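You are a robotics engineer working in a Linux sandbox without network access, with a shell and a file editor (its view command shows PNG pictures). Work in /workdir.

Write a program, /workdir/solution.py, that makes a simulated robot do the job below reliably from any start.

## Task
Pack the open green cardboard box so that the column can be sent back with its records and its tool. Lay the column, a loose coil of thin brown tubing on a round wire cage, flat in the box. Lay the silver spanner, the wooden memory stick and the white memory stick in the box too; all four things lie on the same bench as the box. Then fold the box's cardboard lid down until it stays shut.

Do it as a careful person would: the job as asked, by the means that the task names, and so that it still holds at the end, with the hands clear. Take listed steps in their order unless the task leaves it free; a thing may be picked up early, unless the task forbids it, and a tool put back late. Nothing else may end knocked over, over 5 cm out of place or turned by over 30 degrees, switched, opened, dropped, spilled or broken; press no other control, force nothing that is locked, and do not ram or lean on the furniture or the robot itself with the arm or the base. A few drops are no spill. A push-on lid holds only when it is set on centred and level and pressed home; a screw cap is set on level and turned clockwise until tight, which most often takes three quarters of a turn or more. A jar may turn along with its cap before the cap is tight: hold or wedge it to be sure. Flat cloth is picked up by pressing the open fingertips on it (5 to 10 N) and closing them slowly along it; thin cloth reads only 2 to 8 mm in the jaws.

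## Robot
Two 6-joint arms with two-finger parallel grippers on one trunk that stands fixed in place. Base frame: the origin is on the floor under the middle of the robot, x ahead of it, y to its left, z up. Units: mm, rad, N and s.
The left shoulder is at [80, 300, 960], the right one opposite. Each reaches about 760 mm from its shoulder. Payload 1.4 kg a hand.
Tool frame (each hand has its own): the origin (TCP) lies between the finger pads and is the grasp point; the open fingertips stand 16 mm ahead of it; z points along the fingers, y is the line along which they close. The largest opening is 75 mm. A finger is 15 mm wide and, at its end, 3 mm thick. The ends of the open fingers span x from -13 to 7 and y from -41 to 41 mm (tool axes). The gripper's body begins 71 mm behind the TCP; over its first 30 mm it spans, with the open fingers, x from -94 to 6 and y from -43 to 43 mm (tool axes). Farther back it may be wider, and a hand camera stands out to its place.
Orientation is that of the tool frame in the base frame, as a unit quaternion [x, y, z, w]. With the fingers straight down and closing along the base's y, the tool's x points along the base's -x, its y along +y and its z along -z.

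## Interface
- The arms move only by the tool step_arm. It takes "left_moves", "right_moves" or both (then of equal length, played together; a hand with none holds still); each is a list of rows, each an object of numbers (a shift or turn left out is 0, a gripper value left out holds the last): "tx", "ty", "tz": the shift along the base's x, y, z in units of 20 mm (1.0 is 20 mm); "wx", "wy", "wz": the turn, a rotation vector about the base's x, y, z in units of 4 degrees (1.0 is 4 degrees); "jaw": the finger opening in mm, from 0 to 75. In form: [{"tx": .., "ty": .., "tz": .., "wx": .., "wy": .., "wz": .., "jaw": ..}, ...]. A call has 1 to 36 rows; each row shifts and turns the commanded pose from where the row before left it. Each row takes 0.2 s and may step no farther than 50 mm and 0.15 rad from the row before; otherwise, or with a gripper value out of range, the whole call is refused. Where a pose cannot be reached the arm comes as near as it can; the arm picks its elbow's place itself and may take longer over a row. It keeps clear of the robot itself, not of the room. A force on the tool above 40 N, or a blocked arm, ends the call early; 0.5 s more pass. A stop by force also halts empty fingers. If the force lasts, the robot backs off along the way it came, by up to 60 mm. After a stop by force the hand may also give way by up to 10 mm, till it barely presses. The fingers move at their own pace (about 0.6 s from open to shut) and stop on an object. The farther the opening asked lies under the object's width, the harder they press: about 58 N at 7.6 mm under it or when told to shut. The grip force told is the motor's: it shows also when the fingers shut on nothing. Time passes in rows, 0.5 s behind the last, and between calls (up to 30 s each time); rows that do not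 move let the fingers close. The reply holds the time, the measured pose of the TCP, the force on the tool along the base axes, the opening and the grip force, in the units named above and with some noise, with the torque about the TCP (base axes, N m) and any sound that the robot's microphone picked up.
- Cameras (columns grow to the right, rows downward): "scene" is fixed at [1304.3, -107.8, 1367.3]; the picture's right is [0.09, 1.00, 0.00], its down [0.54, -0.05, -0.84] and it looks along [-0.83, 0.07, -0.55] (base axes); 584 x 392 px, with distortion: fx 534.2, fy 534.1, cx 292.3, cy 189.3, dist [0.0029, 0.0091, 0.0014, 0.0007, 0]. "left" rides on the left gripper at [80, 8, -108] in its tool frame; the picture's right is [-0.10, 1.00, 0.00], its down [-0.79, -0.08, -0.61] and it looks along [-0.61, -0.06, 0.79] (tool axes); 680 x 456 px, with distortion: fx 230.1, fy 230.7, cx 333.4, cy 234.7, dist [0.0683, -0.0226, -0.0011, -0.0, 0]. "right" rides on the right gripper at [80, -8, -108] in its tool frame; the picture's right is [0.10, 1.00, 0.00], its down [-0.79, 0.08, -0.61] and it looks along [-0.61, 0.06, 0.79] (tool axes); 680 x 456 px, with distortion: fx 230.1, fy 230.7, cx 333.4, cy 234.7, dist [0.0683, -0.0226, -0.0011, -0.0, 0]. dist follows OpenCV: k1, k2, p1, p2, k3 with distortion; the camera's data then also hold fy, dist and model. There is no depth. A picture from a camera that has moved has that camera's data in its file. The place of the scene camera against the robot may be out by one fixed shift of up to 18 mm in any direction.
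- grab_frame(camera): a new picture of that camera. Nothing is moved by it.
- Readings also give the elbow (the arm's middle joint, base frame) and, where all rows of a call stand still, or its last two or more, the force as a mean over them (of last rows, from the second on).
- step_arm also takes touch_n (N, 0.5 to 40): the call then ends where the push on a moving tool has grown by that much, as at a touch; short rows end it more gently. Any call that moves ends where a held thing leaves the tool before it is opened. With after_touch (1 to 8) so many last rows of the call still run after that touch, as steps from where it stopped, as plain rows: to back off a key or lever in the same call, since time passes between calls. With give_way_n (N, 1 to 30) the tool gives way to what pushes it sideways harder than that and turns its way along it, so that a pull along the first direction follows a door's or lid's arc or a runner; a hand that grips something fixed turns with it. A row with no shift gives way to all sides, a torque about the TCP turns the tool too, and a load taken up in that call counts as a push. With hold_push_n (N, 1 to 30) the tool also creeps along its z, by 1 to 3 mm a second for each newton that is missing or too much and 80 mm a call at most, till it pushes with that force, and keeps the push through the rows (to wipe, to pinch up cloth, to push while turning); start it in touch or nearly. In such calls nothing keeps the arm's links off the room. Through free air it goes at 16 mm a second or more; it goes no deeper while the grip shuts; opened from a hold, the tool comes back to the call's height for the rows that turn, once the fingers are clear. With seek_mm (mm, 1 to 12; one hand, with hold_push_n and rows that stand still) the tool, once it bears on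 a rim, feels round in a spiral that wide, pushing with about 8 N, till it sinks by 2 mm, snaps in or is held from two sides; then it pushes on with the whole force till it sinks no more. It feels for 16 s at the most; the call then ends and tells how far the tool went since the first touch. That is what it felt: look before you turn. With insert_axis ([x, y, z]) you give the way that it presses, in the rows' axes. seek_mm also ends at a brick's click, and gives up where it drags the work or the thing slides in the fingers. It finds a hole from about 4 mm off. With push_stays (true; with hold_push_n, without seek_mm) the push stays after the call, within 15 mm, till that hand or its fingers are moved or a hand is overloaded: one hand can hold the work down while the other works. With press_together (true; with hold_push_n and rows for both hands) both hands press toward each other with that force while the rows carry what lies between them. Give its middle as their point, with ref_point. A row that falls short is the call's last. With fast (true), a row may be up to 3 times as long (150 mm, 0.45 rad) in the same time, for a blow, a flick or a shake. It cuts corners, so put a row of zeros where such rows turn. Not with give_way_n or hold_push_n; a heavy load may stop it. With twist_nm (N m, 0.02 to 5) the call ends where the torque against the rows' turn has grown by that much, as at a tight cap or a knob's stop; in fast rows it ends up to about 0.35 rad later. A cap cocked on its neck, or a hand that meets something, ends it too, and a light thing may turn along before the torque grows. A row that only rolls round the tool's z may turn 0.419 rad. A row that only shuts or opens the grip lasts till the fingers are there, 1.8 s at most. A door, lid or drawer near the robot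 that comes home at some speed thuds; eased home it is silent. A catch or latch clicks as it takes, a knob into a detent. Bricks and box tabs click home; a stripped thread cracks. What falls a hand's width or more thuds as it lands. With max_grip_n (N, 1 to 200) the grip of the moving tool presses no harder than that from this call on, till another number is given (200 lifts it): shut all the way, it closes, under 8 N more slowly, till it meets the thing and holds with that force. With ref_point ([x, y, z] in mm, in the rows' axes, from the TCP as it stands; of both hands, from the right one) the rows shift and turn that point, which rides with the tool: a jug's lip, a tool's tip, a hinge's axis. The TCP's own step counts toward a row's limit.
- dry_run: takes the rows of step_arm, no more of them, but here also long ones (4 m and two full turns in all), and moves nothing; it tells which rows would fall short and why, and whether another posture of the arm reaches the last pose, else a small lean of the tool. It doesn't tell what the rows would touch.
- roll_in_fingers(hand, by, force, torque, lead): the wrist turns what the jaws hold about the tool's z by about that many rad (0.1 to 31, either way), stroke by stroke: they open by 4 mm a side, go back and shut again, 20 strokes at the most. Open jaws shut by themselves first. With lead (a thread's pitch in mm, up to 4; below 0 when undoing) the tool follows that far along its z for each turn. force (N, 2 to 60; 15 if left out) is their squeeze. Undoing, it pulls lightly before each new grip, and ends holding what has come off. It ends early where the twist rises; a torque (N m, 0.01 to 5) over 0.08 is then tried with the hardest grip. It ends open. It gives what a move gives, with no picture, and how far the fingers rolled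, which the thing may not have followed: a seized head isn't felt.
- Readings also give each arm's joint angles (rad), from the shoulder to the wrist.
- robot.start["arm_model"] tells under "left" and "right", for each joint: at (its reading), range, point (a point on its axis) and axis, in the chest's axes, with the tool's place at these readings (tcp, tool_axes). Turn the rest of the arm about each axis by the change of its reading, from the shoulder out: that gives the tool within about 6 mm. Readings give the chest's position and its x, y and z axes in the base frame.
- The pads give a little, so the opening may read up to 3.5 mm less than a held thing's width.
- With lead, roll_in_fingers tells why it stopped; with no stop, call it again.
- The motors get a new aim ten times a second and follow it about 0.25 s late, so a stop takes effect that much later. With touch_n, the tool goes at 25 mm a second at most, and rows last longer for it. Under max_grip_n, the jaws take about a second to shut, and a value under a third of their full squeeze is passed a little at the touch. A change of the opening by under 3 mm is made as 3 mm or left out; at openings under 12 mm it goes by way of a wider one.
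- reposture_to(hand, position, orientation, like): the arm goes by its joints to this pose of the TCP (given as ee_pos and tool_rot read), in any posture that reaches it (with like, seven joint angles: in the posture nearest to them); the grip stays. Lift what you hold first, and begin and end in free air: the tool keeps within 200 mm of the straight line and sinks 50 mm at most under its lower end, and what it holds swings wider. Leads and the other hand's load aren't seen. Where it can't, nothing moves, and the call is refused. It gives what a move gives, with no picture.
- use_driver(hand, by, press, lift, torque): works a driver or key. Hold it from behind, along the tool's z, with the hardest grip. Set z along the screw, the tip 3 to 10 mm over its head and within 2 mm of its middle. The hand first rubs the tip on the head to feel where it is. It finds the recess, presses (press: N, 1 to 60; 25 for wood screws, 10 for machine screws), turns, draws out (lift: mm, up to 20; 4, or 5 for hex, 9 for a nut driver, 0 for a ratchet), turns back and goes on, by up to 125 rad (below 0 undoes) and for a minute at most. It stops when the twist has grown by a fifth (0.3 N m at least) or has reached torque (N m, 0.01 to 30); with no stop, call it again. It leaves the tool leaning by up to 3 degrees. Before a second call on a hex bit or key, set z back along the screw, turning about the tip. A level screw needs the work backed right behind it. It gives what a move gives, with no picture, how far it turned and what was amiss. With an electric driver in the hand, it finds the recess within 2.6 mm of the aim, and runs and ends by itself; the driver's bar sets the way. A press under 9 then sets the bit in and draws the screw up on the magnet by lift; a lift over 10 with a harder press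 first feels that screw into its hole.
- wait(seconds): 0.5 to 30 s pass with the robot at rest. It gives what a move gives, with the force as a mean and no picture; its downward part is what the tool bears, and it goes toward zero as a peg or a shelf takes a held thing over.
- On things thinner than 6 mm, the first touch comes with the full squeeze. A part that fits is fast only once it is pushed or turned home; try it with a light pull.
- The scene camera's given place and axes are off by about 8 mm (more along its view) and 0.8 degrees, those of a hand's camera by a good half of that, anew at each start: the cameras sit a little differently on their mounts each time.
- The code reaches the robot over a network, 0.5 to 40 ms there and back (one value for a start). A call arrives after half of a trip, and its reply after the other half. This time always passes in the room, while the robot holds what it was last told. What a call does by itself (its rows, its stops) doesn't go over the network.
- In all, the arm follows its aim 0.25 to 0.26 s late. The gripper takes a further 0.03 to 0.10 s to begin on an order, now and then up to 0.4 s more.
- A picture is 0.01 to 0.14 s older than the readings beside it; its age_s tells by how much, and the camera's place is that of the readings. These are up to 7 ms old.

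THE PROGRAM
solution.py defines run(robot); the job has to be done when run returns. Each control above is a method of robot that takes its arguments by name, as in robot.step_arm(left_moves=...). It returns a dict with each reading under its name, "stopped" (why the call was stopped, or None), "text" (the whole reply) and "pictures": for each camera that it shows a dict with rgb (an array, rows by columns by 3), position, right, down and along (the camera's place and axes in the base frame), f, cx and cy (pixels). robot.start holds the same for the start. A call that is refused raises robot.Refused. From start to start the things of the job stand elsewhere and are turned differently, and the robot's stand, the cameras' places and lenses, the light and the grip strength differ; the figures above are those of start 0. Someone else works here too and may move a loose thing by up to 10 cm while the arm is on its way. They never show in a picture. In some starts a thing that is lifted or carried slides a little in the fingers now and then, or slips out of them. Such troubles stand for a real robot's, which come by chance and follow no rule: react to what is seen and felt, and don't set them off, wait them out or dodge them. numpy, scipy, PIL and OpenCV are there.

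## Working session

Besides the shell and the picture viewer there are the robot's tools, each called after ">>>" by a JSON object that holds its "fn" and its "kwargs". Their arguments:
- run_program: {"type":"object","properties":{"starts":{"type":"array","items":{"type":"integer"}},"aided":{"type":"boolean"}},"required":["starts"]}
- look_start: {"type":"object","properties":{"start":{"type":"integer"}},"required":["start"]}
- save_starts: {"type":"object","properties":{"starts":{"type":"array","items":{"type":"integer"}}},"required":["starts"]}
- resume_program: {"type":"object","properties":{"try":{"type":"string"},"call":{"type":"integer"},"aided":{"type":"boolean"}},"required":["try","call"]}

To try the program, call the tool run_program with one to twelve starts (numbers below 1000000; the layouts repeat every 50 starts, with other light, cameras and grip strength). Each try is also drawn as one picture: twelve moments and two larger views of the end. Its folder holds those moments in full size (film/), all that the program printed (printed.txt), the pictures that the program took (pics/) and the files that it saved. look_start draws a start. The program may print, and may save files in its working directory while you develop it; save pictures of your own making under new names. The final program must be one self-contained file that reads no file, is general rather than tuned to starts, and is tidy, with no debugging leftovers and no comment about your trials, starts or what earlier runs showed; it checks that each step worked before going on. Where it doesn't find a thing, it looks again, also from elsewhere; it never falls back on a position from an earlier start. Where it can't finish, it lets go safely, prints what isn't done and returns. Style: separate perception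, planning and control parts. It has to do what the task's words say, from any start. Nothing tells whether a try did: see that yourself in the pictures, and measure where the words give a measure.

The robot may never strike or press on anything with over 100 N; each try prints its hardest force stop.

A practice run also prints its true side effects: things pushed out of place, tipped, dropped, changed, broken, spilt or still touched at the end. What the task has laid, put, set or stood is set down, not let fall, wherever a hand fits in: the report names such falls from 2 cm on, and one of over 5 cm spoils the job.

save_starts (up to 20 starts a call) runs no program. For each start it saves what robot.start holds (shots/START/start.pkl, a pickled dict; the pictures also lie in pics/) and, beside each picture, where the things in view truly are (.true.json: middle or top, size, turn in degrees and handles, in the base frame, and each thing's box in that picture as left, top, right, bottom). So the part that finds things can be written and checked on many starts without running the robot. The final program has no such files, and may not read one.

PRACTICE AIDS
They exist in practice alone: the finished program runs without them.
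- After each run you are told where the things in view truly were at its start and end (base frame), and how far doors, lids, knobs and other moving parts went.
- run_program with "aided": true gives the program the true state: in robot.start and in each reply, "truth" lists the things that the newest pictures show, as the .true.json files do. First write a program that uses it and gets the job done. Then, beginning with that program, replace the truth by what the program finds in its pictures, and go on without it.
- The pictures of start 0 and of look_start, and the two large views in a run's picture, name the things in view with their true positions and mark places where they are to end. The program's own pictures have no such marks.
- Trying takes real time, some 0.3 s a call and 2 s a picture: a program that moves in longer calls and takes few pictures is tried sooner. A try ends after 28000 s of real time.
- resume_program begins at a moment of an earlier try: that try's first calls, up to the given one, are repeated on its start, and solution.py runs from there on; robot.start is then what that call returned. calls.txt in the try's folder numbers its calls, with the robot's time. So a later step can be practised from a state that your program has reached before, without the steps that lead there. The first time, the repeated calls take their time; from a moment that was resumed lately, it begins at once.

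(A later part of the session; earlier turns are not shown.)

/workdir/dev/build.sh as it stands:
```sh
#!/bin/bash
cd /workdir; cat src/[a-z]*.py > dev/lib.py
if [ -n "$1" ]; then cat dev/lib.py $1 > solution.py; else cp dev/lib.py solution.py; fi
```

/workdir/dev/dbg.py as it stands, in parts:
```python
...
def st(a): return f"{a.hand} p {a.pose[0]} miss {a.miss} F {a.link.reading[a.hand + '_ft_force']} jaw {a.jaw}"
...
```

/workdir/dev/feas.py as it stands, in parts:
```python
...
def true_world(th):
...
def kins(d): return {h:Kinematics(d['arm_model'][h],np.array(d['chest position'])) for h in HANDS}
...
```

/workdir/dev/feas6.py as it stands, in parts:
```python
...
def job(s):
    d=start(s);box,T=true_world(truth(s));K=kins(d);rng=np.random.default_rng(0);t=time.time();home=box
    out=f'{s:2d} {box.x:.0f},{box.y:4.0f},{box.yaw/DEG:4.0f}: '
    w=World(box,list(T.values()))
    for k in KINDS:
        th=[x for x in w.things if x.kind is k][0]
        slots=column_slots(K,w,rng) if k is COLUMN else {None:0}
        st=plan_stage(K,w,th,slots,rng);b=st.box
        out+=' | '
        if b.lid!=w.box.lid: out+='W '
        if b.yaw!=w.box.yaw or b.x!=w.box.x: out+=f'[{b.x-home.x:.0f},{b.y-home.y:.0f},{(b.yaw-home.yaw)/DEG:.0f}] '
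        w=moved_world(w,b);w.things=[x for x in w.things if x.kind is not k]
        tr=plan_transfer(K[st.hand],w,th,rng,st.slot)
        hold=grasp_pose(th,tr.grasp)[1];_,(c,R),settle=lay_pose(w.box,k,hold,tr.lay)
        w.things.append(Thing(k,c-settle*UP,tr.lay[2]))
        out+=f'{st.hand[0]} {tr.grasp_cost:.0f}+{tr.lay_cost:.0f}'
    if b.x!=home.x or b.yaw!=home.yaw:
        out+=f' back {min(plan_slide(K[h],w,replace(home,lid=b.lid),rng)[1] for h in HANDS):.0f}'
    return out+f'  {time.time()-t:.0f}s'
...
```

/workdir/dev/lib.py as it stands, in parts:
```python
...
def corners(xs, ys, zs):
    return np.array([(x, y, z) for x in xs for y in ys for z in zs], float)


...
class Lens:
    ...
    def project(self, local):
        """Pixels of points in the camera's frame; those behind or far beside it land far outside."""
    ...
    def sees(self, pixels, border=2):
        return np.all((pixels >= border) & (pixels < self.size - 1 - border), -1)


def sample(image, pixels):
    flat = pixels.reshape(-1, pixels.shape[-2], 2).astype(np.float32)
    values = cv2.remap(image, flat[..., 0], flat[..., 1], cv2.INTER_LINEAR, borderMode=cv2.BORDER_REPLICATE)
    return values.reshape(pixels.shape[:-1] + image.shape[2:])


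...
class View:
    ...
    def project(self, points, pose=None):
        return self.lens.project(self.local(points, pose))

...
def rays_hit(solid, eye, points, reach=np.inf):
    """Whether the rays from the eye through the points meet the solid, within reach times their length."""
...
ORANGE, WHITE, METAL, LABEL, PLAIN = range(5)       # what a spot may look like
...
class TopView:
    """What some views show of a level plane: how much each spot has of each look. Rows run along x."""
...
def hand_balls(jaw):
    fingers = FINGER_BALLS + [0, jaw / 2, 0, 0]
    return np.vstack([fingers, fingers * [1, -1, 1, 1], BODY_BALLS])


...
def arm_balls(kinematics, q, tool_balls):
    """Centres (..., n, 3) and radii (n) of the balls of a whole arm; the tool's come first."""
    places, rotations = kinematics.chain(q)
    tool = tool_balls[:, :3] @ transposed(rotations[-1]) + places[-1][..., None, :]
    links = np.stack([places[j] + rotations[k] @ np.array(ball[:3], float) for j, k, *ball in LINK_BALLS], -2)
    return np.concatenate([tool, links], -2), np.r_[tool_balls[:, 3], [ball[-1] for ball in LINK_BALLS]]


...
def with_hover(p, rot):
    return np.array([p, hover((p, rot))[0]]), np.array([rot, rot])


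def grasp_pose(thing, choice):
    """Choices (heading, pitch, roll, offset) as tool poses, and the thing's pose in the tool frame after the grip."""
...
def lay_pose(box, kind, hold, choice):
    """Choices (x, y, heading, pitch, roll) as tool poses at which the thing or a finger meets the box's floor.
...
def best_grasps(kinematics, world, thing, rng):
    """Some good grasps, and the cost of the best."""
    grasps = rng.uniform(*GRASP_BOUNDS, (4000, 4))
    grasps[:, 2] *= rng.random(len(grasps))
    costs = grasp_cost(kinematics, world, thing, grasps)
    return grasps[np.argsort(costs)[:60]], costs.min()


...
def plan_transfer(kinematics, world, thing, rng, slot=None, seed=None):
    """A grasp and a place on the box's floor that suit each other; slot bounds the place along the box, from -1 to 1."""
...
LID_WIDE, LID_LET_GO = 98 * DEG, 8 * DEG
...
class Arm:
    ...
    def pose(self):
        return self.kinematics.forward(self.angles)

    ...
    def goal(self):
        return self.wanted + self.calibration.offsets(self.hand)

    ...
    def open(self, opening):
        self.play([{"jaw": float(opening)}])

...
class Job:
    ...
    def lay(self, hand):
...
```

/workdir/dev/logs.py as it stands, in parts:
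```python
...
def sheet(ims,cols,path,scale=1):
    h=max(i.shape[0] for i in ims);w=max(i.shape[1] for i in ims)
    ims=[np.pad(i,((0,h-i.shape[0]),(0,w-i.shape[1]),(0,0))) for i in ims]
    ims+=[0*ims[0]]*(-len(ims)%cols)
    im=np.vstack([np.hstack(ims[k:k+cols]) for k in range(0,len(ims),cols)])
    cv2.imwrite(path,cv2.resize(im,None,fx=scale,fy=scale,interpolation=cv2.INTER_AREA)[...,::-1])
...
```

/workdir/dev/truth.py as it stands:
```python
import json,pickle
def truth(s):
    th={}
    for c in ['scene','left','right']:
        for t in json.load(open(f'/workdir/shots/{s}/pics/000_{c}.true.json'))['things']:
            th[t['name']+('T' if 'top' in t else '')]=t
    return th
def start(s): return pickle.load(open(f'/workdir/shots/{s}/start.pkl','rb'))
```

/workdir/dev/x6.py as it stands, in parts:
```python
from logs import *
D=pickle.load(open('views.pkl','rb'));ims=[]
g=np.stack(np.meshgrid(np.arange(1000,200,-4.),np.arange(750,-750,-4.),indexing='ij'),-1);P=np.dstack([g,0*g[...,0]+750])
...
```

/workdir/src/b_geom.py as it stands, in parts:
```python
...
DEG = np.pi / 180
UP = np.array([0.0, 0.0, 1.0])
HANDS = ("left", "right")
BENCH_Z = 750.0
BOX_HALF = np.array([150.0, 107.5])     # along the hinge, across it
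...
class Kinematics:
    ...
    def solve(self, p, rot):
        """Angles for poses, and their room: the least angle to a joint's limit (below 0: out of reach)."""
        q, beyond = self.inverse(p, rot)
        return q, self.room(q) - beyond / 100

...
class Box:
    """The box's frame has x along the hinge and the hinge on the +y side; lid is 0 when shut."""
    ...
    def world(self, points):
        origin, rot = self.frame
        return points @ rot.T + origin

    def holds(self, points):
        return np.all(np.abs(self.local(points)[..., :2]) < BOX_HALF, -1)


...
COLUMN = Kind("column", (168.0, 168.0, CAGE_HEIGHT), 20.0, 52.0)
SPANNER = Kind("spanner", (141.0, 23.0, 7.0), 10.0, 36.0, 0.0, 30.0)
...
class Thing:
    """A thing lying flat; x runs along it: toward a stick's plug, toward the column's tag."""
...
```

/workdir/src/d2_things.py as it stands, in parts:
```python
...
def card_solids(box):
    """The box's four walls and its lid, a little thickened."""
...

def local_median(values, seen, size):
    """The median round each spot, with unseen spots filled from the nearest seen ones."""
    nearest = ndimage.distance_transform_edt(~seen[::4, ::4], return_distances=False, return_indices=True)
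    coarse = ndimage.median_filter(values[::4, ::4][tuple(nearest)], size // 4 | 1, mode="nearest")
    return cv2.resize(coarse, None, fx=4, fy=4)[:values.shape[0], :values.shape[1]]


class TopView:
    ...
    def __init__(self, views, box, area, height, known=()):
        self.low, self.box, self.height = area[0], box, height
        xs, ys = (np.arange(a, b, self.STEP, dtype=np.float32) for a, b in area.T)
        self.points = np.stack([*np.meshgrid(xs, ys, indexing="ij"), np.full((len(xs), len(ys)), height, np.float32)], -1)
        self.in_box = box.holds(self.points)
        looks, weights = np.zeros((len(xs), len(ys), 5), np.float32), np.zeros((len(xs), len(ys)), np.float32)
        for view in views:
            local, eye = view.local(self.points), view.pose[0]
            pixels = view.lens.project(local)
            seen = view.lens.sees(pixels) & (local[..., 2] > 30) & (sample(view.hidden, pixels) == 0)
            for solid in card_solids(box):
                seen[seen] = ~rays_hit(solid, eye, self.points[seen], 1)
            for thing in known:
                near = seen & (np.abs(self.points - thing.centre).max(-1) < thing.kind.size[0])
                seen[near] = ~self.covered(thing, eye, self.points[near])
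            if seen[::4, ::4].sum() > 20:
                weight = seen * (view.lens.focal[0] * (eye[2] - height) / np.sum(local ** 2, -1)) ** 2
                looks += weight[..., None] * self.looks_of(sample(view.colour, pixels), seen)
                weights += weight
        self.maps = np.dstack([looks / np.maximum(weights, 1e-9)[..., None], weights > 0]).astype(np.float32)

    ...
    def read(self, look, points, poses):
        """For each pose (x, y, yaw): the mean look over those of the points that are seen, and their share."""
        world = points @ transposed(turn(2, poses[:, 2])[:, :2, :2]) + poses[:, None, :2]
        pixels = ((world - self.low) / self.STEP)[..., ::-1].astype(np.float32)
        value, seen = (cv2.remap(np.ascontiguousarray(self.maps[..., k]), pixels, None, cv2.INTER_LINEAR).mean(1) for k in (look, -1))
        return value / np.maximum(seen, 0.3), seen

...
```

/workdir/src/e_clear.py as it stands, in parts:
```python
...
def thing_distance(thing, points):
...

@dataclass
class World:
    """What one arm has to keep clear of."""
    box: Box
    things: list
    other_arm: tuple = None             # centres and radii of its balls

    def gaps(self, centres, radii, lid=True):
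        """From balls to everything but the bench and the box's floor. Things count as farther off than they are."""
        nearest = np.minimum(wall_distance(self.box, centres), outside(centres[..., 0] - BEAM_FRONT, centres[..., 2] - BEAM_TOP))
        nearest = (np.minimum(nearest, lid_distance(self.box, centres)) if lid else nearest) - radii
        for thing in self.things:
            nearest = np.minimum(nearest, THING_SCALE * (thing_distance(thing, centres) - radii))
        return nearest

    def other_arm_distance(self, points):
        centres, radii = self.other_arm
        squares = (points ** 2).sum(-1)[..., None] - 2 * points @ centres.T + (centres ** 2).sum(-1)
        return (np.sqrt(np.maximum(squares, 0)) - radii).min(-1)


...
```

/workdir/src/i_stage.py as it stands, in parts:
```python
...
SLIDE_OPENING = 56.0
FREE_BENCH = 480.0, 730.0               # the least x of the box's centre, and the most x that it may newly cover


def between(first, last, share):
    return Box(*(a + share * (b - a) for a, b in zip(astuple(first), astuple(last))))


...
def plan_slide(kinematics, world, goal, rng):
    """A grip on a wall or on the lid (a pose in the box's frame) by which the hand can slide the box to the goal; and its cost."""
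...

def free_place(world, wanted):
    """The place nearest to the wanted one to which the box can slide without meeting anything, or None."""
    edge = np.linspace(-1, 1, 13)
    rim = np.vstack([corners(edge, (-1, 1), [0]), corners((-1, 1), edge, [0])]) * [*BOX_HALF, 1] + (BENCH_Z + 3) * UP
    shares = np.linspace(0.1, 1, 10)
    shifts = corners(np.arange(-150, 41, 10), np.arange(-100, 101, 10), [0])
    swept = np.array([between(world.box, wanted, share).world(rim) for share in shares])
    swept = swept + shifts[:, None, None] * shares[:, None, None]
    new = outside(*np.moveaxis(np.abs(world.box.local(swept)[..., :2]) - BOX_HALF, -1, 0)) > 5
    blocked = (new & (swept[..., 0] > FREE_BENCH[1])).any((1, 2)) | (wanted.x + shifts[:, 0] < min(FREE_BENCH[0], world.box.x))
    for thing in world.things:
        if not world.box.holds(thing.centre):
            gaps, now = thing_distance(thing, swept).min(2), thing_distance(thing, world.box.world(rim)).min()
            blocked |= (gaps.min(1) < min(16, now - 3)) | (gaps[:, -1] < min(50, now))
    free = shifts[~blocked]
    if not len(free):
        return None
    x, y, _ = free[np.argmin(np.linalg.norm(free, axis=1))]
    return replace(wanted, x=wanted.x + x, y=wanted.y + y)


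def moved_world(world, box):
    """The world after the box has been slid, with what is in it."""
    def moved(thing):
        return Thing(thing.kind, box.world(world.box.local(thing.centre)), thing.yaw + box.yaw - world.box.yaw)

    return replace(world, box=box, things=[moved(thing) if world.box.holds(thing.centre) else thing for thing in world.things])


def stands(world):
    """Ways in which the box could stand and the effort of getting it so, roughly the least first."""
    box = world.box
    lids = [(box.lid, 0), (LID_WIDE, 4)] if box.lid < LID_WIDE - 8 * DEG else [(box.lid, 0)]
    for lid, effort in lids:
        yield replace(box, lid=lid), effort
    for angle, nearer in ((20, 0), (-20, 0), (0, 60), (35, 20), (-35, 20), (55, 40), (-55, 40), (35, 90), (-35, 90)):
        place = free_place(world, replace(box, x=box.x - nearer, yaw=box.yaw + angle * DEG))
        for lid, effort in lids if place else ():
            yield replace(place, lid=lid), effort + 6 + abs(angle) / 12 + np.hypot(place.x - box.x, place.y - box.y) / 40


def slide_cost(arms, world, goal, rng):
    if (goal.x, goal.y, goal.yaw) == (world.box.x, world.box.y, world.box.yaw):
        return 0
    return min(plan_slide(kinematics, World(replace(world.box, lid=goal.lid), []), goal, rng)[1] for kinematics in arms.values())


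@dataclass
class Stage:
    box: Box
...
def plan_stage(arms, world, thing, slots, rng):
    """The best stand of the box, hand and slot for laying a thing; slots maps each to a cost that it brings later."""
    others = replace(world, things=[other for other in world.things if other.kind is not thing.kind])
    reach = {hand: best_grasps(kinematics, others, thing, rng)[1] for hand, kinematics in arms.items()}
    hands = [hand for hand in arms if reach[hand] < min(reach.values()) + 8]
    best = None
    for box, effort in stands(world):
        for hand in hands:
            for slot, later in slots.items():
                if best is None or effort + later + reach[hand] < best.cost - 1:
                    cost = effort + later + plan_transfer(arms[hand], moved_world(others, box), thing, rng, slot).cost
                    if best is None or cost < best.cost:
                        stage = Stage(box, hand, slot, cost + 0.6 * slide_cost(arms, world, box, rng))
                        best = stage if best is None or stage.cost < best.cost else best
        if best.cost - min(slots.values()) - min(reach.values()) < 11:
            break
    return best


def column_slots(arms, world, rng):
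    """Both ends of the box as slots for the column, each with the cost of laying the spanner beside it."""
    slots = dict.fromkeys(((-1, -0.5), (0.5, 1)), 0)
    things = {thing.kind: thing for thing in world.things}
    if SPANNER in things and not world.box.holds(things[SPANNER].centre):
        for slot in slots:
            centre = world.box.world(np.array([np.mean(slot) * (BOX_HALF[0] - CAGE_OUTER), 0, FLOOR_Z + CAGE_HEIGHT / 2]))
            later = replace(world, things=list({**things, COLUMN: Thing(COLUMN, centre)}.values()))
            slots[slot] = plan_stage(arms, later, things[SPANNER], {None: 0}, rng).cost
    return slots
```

View /workdir/view/s.png

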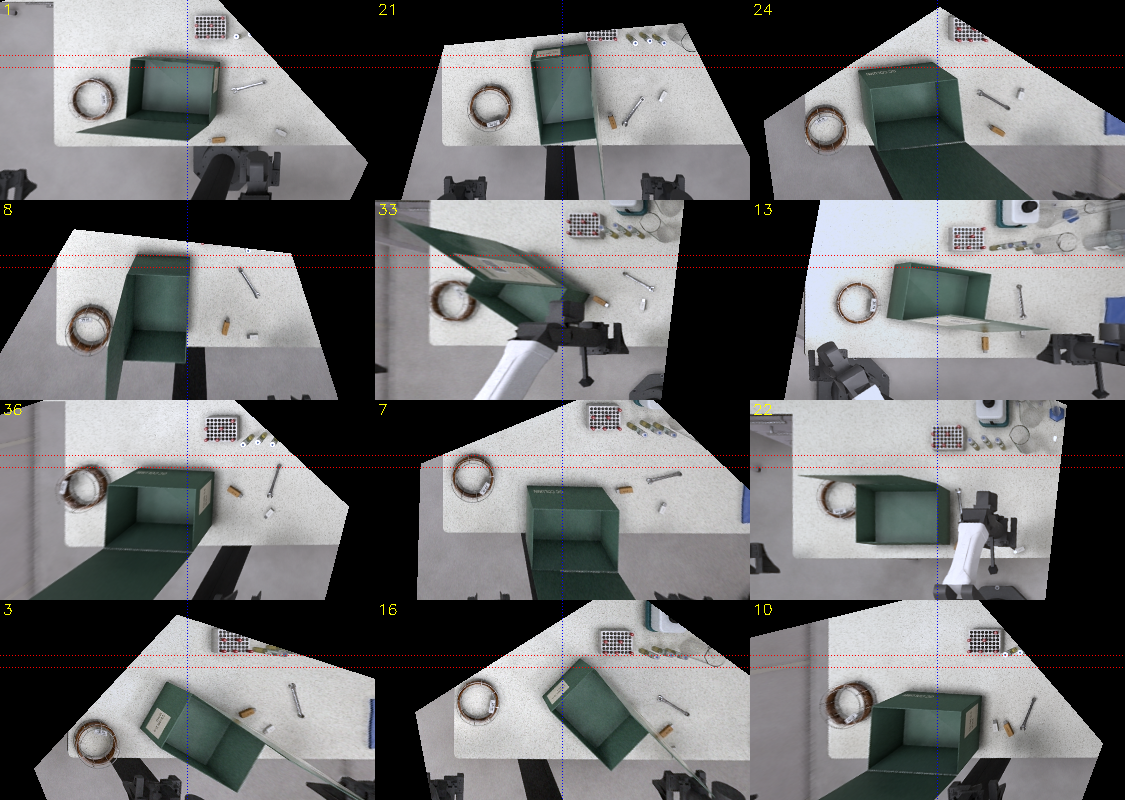

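```bash
cd /workdir/dev; cat > x7.py <<'E'
from logs import *
D=pickle.load(open('views.pkl','rb'));ims=[];o='';F={}
for s in range(40):
    V,box,T,tb=D[s]
    for v in V:v.colour=v.colour.astype(np.float32)
    top=TopView(V,box,np.array([[200.,-520],[620,420]]),BENCH_Z)
    w=top.maps[...,-1]*~top.in_box;pl=top.maps[...,PLAIN]
    gain=((pl-0.5)*w).sum(1);k=np.argmax(np.cumsum(gain[::-1])[::-1]);x=top.points[k,0,0];F[s]=float(x)
    sh=(pl*w).sum(1)/np.maximum(w.sum(1),1)
    lo=box.world(corners((-150,150),(-107,107),[0]))[:,0].min()
    o+=f'{s}: {x:.0f} ({sh[max(k-25,0):max(k-5,1)].mean():.2f} {sh[k+5:k+25].mean():.2f}) c{box.x-x:.0f} o{x-lo:.0f} | '
    im=(np.dstack([pl*w,pl*w,w*.6])*255).astype(np.uint8);im[k-1:k+2,::4]=(255,0,0);im=im[::-1,::-1].copy()
    cv2.putText(im,str(s),(2,34),0,1.3,(255,255,255),3);ims.append(im)
print(o);pickle.dump(F,open('front.pkl','wb'))
sheet(ims,5,'/workdir/view/s.png',.35)
E
OMP_NUM_THREADS=1 python x7.py
```

```text
0: 200 (0.78 0.81) c399 o-220 | 1: 200 (0.67 0.63) c459 o-342 | 2: 200 (1.00 1.00) c377 o-269 | 3: 200 (0.95 0.96) c309 o-141 | 4: 200 (0.80 0.81) c336 o-152 | 5: 200 (0.86 0.82) c368 o-186 | 6: 268 (0.43 0.62) c240 o-96 | 7: 200 (0.87 0.89) c350 o-240 | 8: 394 (0.41 0.71) c237 o-82 | 9: 200 (0.78 0.79) c354 o-180 | 10: 200 (0.99 0.96) c322 o-206 | 11: 200 (0.56 0.55) c377 o-247 | 12: 200 (0.82 0.83) c356 o-200 | 13: 200 (0.76 0.70) c415 o-286 | 14: 342 (0.37 0.67) c231 o-102 | 15: 200 (0.70 0.69) c396 o-235 | 16: 200 (0.80 0.81) c388 o-206 | 17: 200 (0.94 1.00) c340 o-230 | 18: 311 (0.37 0.67) c270 o-114 | 19: 200 (1.00 1.00) c354 o-216 | 20: 200 (0.87 0.88) c351 o-218 | 21: 356 (0.27 0.67) c311 o-149 | 22: 200 (0.59 0.59) c330 o-222 | 23: 200 (0.71 0.67) c400 o-233 | 24: 233 (0.44 0.61) c398 o-274 | 25: 200 (0.57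 0.55) c347 o-224 | 26: 200 (0.89 0.87) c271 o-88 | 27: 200 (0.77 0.68) c336 o-217 | 28: 200 (0.72 0.74) c299 o-139 | 29: 200 (0.81 0.78) c317 o-133 | 30: 200 (0.76 0.76) c328 o-184 | 31: 200 (0.86 0.87) c408 o-256 | 32: 264 (0.40 0.56) c325 o-148 | 33: 200 (0.74 0.72) c418 o-246 | 34: 200 (0.72 0.73) c302 o-118 | 35: 314 (0.45 0.66) c255 o-102 | 36: 200 (0.71 0.62) c416 o-302 | 37: 200 (0.82 0.81) c366 o-199 | 38: 200 (0.67 0.70) c313 o-133 | 39: 200 (0.79 0.82) c311 o-141 | 
```

View /workdir/view/s.png

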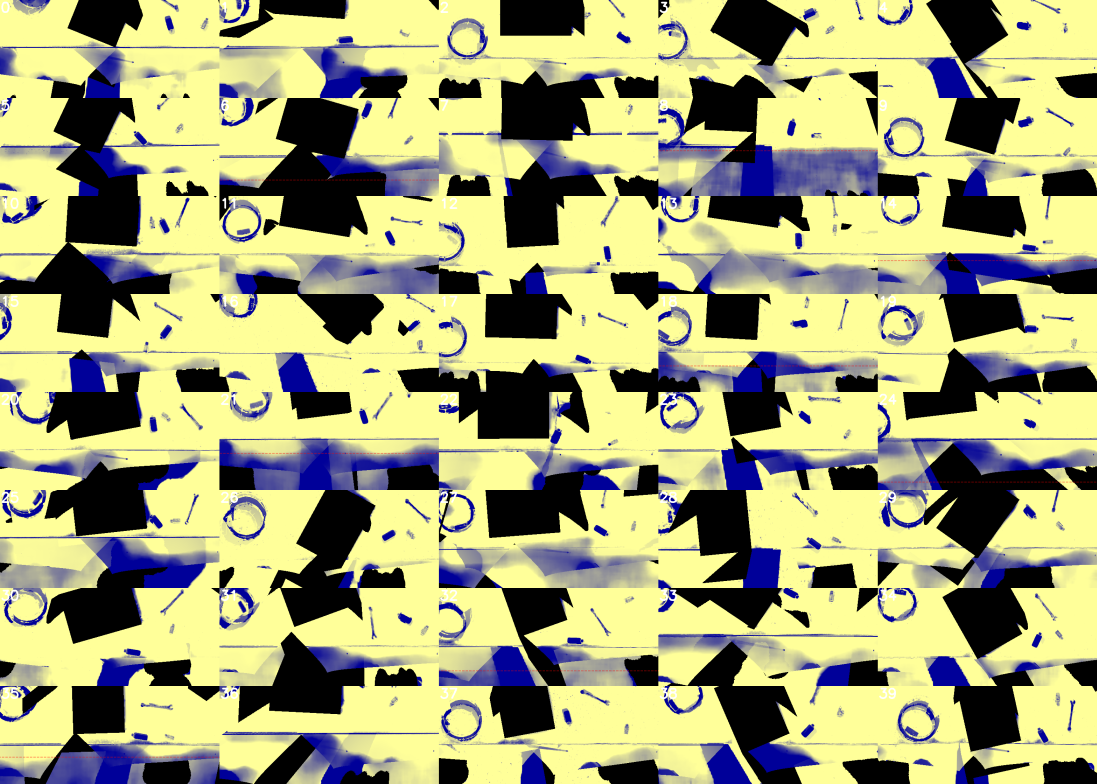

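```bash
cd /workdir; python - <<'E'
def sub(p,a,b):
    s=open(p).read(); assert s.count(a)==1,(p,a,s.count(a)); open(p,'w').write(s.replace(a,b))
t='src/d2_things.py'
sub(t,'''def local_median(''','''def in_sight(view, box, points):
    """The pixels of points, and whether neither the robot nor the box hides them."""
    local = view.local(points)
    pixels = view.lens.project(local)
    seen = view.lens.sees(pixels) & (local[..., 2] > 30) & (sample(view.hidden, pixels) == 0)
    for solid in card_solids(box):
        seen[seen] = ~rays_hit(solid, view.pose[0], points[seen], 1)
    return pixels, seen


def bench_front(views, box):
    """The x of the bench's front edge: the line along y across which the light changes most."""
    xs = np.arange(240, 560, 2.0)
    points = corners(xs, np.arange(-500, 400, 6), [BENCH_Z]).reshape(len(xs), -1, 3)
    change, count = 0, 30
    for view in views:
        pixels, seen = in_sight(view, box, points)
        light, seen = np.log(sample(view.colour, pixels) + 0.03), seen & ~box.holds(points)
        both = seen[4:] & seen[:-4]
        change += np.sum(np.minimum(np.abs(light[4:] - light[:-4]).max(-1), 0.25) * both, 1)
        count += both.sum(1)
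    return xs[2 + np.argmax(ndimage.uniform_filter1d(change / count, 3))]


def local_median(''')
sub(t,'''            local, eye = view.local(self.points), view.pose[0]
            pixels = view.lens.project(local)
            seen = view.lens.sees(pixels) & (local[..., 2] > 30) & (sample(view.hidden, pixels) == 0)
            for solid in card_solids(box):
                seen[seen] = ~rays_hit(solid, eye, self.points[seen], 1)
''','''            eye, (pixels, seen) = view.pose[0], in_sight(view, box, self.points)
''')
sub(t,"np.sum(local ** 2, -1)) ** 2","np.sum((self.points - eye) ** 2, -1)) ** 2")
E
dev/build.sh dev/dbg.py; cd dev; cat > x7.py <<'E'
from logs import *
D=pickle.load(open('views.pkl','rb'));ims=[];o='';F={}
g=np.stack(np.meshgrid(np.arange(640,200,-4.),np.arange(600,-500,-4.),indexing='ij'),-1);P=np.dstack([g,0*g[...,0]+750])
for s in range(40):
    V,box,T,tb=D[s]
    for v in V:v.colour=v.colour.astype(np.float32)
    x=F[s]=bench_front(V,box)
    lo=box.world(corners((-150,150),(-107,107),[0]))[:,0].min()
    o+=f'{s}: {x:.0f} {[int(bench_front([v],box)-x) for v in V]} c{box.x-x:.0f} o{x-lo:.0f} | '
    v=V[0];px=v.project(P)
    im=(sample(v.colour,px)*200).clip(0,255).astype(np.uint8)*v.lens.sees(px)[...,None]
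    im[int(round((640-x)/4)),::4]=(255,0,0);cv2.putText(im,str(s),(2,14),0,.5,(255,255,0));ims.append(im)
print(o);pickle.dump(F,open('front.pkl','wb'))
sheet(ims,4,'/workdir/view/s.png',1)
E
OMP_NUM_THREADS=1 python x7.py
```

```text
0: 420 [0, 0, 0] c179 o-0 | 1: 418 [0, 0, 4] c241 o-124 | 2: 372 [0, 0, -2] c205 o-97 | 3: 368 [0, 2, -2] c141 o27 | 4: 368 [0, 4, 2] c168 o16 | 5: 416 [-2, -2, 0] c152 o30 | 6: 370 [2, 0, 2] c138 o7 | 7: 470 [0, -10, -10] c80 o30 | 8: 414 [0, 2, -92] c217 o-62 | 9: 370 [-2, 0, 0] c184 o-10 | 10: 370 [0, 0, 0] c152 o-36 | 11: 368 [-2, 2, 0] c209 o-79 | 12: 318 [0, 0, 2] c238 o-82 | 13: 370 [0, 2, 0] c245 o-116 | 14: 370 [0, 2, 0] c204 o-75 | 15: 370 [0, 0, 0] c226 o-65 | 16: 366 [0, 0, 0] c222 o-40 | 17: 324 [4, 0, -2] c216 o-106 | 18: 372 [4, 0, -2] c209 o-53 | 19: 366 [6, -2, 0] c188 o-50 | 20: 370 [-2, 0, -2] c181 o-48 | 21: 420 [0, 0, 0] c247 o-85 | 22: 370 [0, 0, 0] c160 o-52 | 23: 370 [0, 0, 0] c230 o-63 | 24: 420 [0, 0, 0] c211 o-87 | 25: 420 [0, 0, 0] c127 o-4 | 26: 318 [0, 0, 2] c153 o30 | 27: 370 [0, -2, 2] c166 o-47 | 28: 366 [-2, 0, 2] c133 o27 | 29: 372 [2, -2, -2] c145 o39 | 30: 318 [0, 2, 2] c210 o-66 | 31: 370 [2, 0, 0] c238 o-86 | 32: 368 [2, 4, -2] c222 o-45 | 33: 418 [0, 2, -2] c200 o-28 | 34: 320 [2, -2, 0] c182 o2 | 35: 370 [-2, 0, 0] c199 o-46 | 36: 420 [0, -2, 0] c196 o-82 | 37: 370 [0, 2, -2] c196 o-29 | 38: 370 [2, 0, 0] c143 o37 | 39: 372 [-2, 0, -2] c139 o31 | 
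```

View /workdir/view/s.png

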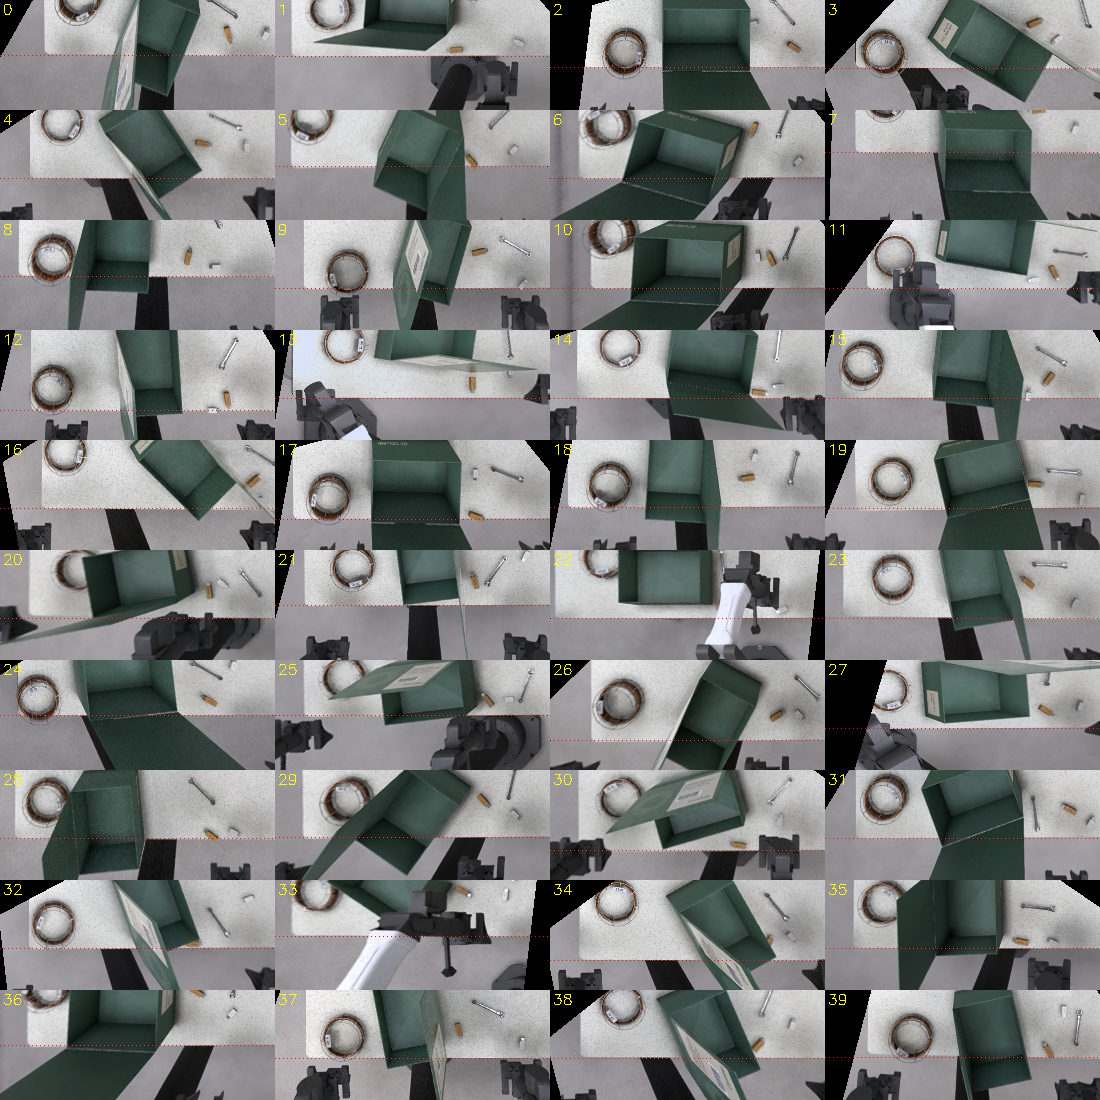

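```bash
cd /workdir; python - <<'E'
def sub(p,a,b):
    s=open(p).read(); assert s.count(a)==1,(p,a,s.count(a)); open(p,'w').write(s.replace(a,b))
p='src/i_stage.py';s=open(p).read()
s=s.replace('''FREE_BENCH = 480.0, 730.0               # the least x of the box's centre, and the most x that it may newly cover
''','''FIRM_STAND = 105.0                      # how far behind the bench's edge the box's centre is to stay
WORK_DEPTH = 385.0                      # behind so deep a strip of the bench stands other equipment
# Ways to slide the box: (degrees, shift along x, shift along y).
SLIDES = ([(angle, x, 0) for turned, x in ((20, 0), (35, -20), (35, -90), (55, -40), (75, -40), (95, -40)) for angle in (turned, -turned)]
          + [(0, -60, 0), (0, -20, 60), (0, -20, -60)])
''')
a=s.index('def free_place(');b=s.index('def moved_world(')
s=s[:a]+'''def plan_legs(arms, world, goal, rng, halvings=2):
    """Slides (hand, grip, place) that bring the box to the goal, and their cost; a hard one is split in two."""
    plans = {hand: plan_slide(kinematics, world, goal, rng) for hand, kinematics in arms.items()}
    hand = min(plans, key=lambda each: plans[each][1])
    legs, cost = [(hand, plans[hand][0], goal)], plans[hand][1]
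    if cost > 10 and halvings and abs(goal.yaw - world.box.yaw) > 25 * DEG:
        midway = between(world.box, replace(goal, lid=world.box.lid), 0.5)
        first, first_cost = plan_legs(arms, world, midway, rng, halvings - 1)
        second, second_cost = plan_legs(arms, replace(world, box=midway), goal, rng, halvings - 1)
        if first_cost + second_cost + 5 < cost:
            return first + second, first_cost + second_cost + 5
    return legs, cost


def free_place(world, wanted):
    """The place nearest to the wanted one to which the box can slide without meeting anything, or None."""
    edge = np.linspace(-1, 1, 13)
    rim = np.vstack([corners(edge, (-1, 1), [0]), corners((-1, 1), edge, [0])]) * [*BOX_HALF, 1] + (BENCH_Z + 3) * UP
    shares = np.linspace(0, 1, 15)
    shifts = corners(np.arange(-150, 61, 10), np.arange(-120, 121, 10), [0])
    swept = np.array([between(world.box, wanted, share).world(rim) for share in shares])
    swept = swept + shifts[:, None, None] * shares[:, None, None]
    blocked = swept[..., 0].max((1, 2)) > max(world.front + WORK_DEPTH, swept[0, 0, :, 0].max() + 3)
    blocked |= wanted.x + shifts[:, 0] < min(world.front + FIRM_STAND, world.box.x)
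    for thing in world.things:
        if not world.box.holds(thing.centre):
            gaps = thing_distance(thing, swept).min(2)
            blocked |= (gaps.min(1) < min(16, gaps[0, 0] - 3)) | (gaps[:, -1] < min(50, gaps[0, 0]))
    free = shifts[~blocked]
    if not len(free):
        return None
    x, y, _ = free[np.argmin(np.linalg.norm(free, axis=1))]
    return replace(wanted, x=wanted.x + x, y=wanted.y + y)


'''+s[b:]
a=s.index('def stands(');b=s.index('@dataclass\nclass Stage')
s=s[:a]+'''def stands(world):
    """Ways in which the box could stand, each with the effort of getting it so and back; the least first."""
    box, home = world.box, world.home
    places = [(box, 0)]
    for angle, x, y in SLIDES:
        place = free_place(world, replace(box, x=box.x + x, y=box.y + y, yaw=box.yaw + angle * DEG))
        if place:
            turns = abs(angle) + (abs(place.yaw - home.yaw) - abs(box.yaw - home.yaw)) / DEG
            places.append((place, 6 + turns / 20 + np.hypot(place.x - box.x, place.y - box.y) / 40))
    wide = [(replace(place, lid=LID_WIDE), effort + 4) for place, effort in places if box.lid < LID_WIDE - 8 * DEG]
    return sorted(places + wide, key=lambda pair: pair[1])


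def slide_cost(arms, world, goal, rng):
    if astuple(goal)[:3] == astuple(world.box)[:3]:
        return 0
    return plan_legs(arms, replace(world, box=replace(world.box, lid=goal.lid)), goal, rng)[1]


'''+s[b:]
a=s.index('    reach = {hand');b=s.index('def column_slots')
s=s[:a]+'''    alone = replace(others, box=replace(world.box, x=world.box.x + 2000))
    reach = {hand: best_grasps(kinematics, alone, thing, rng)[1] for hand, kinematics in arms.items()}
    hands = [hand for hand in arms if reach[hand] < min(reach.values()) + 8]
    best = Stage(world.box, hands[0], next(iter(slots)), np.inf)
    for box, effort in stands(world):
        for hand in hands:
            for slot, later in slots.items():
                if effort + later + reach[hand] + 5 < best.cost:
                    cost = effort + later + plan_transfer(arms[hand], moved_world(others, box), thing, rng, slot).cost
                    if cost < best.cost:
                        stage = Stage(box, hand, slot, cost + 0.6 * slide_cost(arms, world, box, rng))
                        best = min(best, stage, key=lambda each: each.cost)
    return best


'''+s[b:]
open(p,'w').write(s)
sub('src/e_clear.py','''    """What one arm has to keep clear of."""
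    box: Box
    things: list
''','''    """What is known of the bench, and what an arm has to keep clear of."""
    box: Box
    things: list
    front: float = 0.0                  # the x of the bench's edge
    home: Box = None                    # where the box belongs
''')
sub('dev/feas6.py',"w=World(box,list(T.values()))","w=World(box,list(T.values()),pickle.load(open('front.pkl','rb'))[s],box)")
sub('dev/feas6.py',"out+=f' back {min(plan_slide(K[h],w,replace(home,lid=b.lid),rng)[1] for h in HANDS):.0f}'","L,c=plan_legs(K,w,replace(home,lid=b.lid),rng);out+=f' back {len(L)}:{c:.0f}'")
sub('dev/feas6.py',"        w=moved_world(w,b);","        if b.yaw!=w.box.yaw or b.x!=w.box.x: L,c=plan_legs(K,replace(w,box=replace(w.box,lid=b.lid)),b,rng);out+=f'{len(L)}:{c:.0f} '\n        w=moved_world(w,b);")
E
dev/build.sh dev/dbg.py; cd dev; OMP_NUM_THREADS=1 timeout 570 python feas6.py 1 7 10 22 24 13 36 21 19 33
```

```text
 1 659,  25,  85:  | W [-80,70,-75] 2:8 l 1+2 | r 14+10 | l 5+2 | r 0+9 back 2:8  92s
 7 550,  -2,  89:  | W [0,0,20] 1:0 l 1+9 | [0,0,0] 1:0 r 16+22 | [0,10,-20] 1:0 r 17+4 | r 0+2 back 1:0  88s
10 522, -20,  87:  | W [-40,30,35] 1:0 l 0+4 | [-40,30,-20] 1:3 r 0+2 | r 1+2 | r 1+1 back 1:0  67s
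22 530, 100, -90:  | l 0+7 | [-20,60,0] 1:0 r 5+4 | l 1+4 | r 2+16 back 1:0  33s
24 630, 159,  96:  | W [0,0,20] 1:8 l 0+9 | [-90,0,-15] 1:2 r 4+28 | r 2+5 | r 2+27 back 1:2  116s
13 613,  43,  82:  | W [-90,0,-75] 2:7 l 2+1 | r 2+2 | r 2+2 | r 0+0 back 2:7  84s
36 616,  44,  87:  | W [0,0,20] 1:8 l 1+9 | [-90,0,-15] 2:11 r 5+8 | r 3+4 | r 1+4 back 1:2  117s
21 666,  -7,-173:  | [-60,0,0] 1:0 l 2+2 | r 3+5 | r 2+8 | r 1+3 back 1:0  37s
19 559, -25, 102:  | W l 0+8 | [-80,0,-35] 1:9 r 1+2 | r 0+2 | r 0+1 back 1:9  79s
33 619,  76,-124:  | l 0+7 | r 9+11 | [-60,10,0] 1:0 r 5+4 | r 0+6 back 1:0  31s
```

```bash
cd /workdir/dev; python - <<'E'
s=open('feas6.py').read()
s=s.replace("        w.things.append(Thing(k,c-settle*UP,tr.lay[2]))\n","""        def info(pose,jaw):
            q,room=K[st.hand].solve(*with_hover(*pose));cc,r=arm_balls(K[st.hand],q,hand_balls(jaw));g=w.gaps(cc,r).min(0)
            return f'room {room.min():.2f} gap {g.min():.0f}#{g.argmin()}'
        ex=''
        if tr.grasp_cost>8: ex+=f' (g {np.linalg.norm(th.centre[:2]-K[st.hand].base[:2]):.0f} pitch {tr.grasp[1]/DEG:.0f} roll {tr.grasp[2]/DEG:.0f} {info(grasp_pose(th,tr.grasp)[0],k.opening)})'
        if tr.lay_cost>9: ex+=f' (l settle {settle:.0f} tilt {tr.lay[3:]/DEG} at {tr.lay[:2]} {info(lay_pose(w.box,k,hold,tr.lay)[0],k.grip_width+14)})'
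        w.things.append(Thing(k,c-settle*UP,tr.lay[2]))
""").replace("{tr.lay_cost:.0f}'","{tr.lay_cost:.0f}'+ex")
open('feas6.py','w').write(s)
E
OMP_NUM_THREADS=1 timeout 570 python feas6.py 1 7 22 24 33; python - <<'E'
from feas import *
np.set_printoptions(precision=0,suppress=True)
for s in (1,7,22,24,33):
    b,T=true_world(truth(s));print(s,[(k.name[:5],t.centre[:2],round(t.yaw/DEG)) for k,t in T.items()])
E
```

```text
 1 659,  25,  85:  | W [-80,70,-75] 2:8 l 1+2 | r 14+10 (g 598 pitch 32 roll 10 room 0.22 gap 41#62) (l settle 10 tilt [-6.5  8.2] at [-66.7 -21.8] room 0.25 gap 16#58) | l 5+2 | r 0+9 back 2:8  103s
 7 550,  -2,  89:  | W [0,0,20] 1:0 l 1+9 (l settle 12 tilt [-0.8 -8.2] at [47.2  8.7] room 0.81 gap 16#58) | [0,0,0] 1:0 r 16+22 (g 643 pitch 44 roll 9 room 0.23 gap 28#61) (l settle 8 tilt [-6.6  1.6] at [-64.9 -63.9] room 0.27 gap 6#68) | [0,10,-20] 1:0 r 17+4 (g 590 pitch 30 roll -11 room 0.24 gap 20#17) | r 0+2 back 1:0  97s
22 530, 100, -90:  | l 0+7 | [-20,60,0] 1:0 r 5+4 | l 1+4 | r 2+16 (l settle 8 tilt [-14.5  14.6] at [118.2 -18.3] room 0.25 gap 16#4) back 1:0  35s
24 630, 159,  96:  | W [0,0,20] 1:8 l 0+9 | [-90,0,-15] 1:2 r 4+28 (l settle 5 tilt [-2.7 -6.9] at [-73.  -29.1] room 0.23 gap 3#57) | r 2+5 | r 2+27 (l settle 6 tilt [-11.7  13.6] at [-72.5  75.4] room 0.26 gap 3#20) back 1:2  112s
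33 619,  76,-124:  | l 0+7 | r 9+11 (g 617 pitch 37 roll -6 room 0.24 gap 39#62) (l settle 9 tilt [ -5.6 -10.8] at [ 70.6 -21. ] room 0.26 gap 13#40) | [-60,10,0] 1:0 r 5+4 | r 0+6 back 1:0  31s
1 [('colum', array([610., 363.]), -83), ('spann', array([ 656., -248.]), 105), ('woode', array([ 445., -121.]), 95), ('white', array([ 474., -374.]), 64)]
7 [('colum', array([704., 359.]), 237), ('spann', array([ 695., -399.]), 105), ('woode', array([ 647., -239.]), 97), ('white', array([ 575., -393.]), -23)]
22 [('colum', array([606., 371.]), 187), ('spann', array([578., -91.]), 7), ('woode', array([429., -89.]), -25), ('white', array([ 400., -326.]), 115)]
24 [('colum', array([501., 452.]), 23), ('spann', array([ 603., -216.]), 61), ('woode', array([ 486., -224.]), 61), ('white', array([ 629., -323.]), -16)]
33 [('colum', array([594., 414.]), -58), ('spann', array([ 677., -301.]), -119), ('woode', array([ 595., -156.]), 240), ('white', array([ 585., -320.]), -10)]
```

```bash
cd /workdir/dev; cat > x8.py <<'E'
from feas import *
from multiprocessing import Pool
d=start(7);box,T=true_world(truth(7));K=kins(d)
def job(a):
    yaw,x,y=a;rng=np.random.default_rng(0);b=Box(x,y,yaw*DEG,98*DEG);o=[]
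    for side in (-1,1):
        col=Thing(COLUMN,b.world(np.array([side*52,0,770.])))
        o.append(round(plan_transfer(K['right'],World(b,[col]),T[SPANNER],rng).lay_cost))
    return o
with Pool(2) as p:
    for yaw in (-20,15,35,55,70,90,110,145,180):
        print(yaw,p.map(job,[(yaw,x,y) for x in (550,620) for y in (-60,40)]))
E
OMP_NUM_THREADS=1 python x8.py
```

```text
-20 [[12, 12], [11, 12], [17, 9], [25, 12]]
15 [[17, 10], [21, 12], [43, 13], [70, 14]]
35 [[23, 13], [36, 14], [56, 19], [81, 20]]
55 [[17, 18], [33, 23], [52, 21], [71, 21]]
70 [[62, 22], [67, 16], [116, 24], [101, 23]]
90 [[117, 48], [95, 27], [115, 65], [93, 58]]
110 [[70, 72], [67, 70], [71, 67], [124, 66]]
145 [[39, 90], [69, 92], [40, 124], [73, 107]]
180 [[17, 17], [16, 64], [15, 52], [19, 96]]
```

```bash
cd /workdir; python - <<'E'
def sub(p,a,b):
    s=open(p).read(); assert s.count(a)==1,(p,a,s.count(a)); open(p,'w').write(s.replace(a,b))
p='src/i_stage.py';s=open(p).read()
a=s.index('# Ways to slide');b=s.index('def between(')
s=s[:a]+'''HANDY_X = 500.0                         # here the arms reach best into the box
TURNS = np.array([0, 20, -20, 35, -35, 55, -55, 75, -75, 100, -100]) * DEG


'''+s[b:]
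a=s.index('def stands(');b=s.index('    wide = [')
s=s[:a]+'''def stands(world, side):
    """Ways in which the box could stand, each with the effort of getting it so and back; the least first."""
    box, home = world.box, world.home
    places = [(box, 0)]
    for x, y in ((box.x - 20, box.y), (max(HANDY_X, world.front + FIRM_STAND), 40 * side)):
        for place in filter(None, (free_place(world, Box(x, y, box.yaw + angle, box.lid)) for angle in TURNS)):
            turns, shift = abs(place.yaw - box.yaw), np.hypot(place.x - box.x, place.y - box.y)
            if turns > 0 or shift > 25:
                places.append((place, 6 + (turns + abs(place.yaw - home.yaw) - abs(box.yaw - home.yaw)) / (25 * DEG) + shift / 60))
'''+s[b:]
s=s.replace("in stands(world):","in stands(world, np.sign(thing.centre[1])):").replace("cost + 0.6 * slide_cost","cost + 0.5 * slide_cost")
open(p,'w').write(s)
E
dev/build.sh dev/dbg.py; cd dev; (OMP_NUM_THREADS=1 nohup python feas6.py > feas6.out 2>&1 &) ; sleep 5
```

```text
(no output)
```

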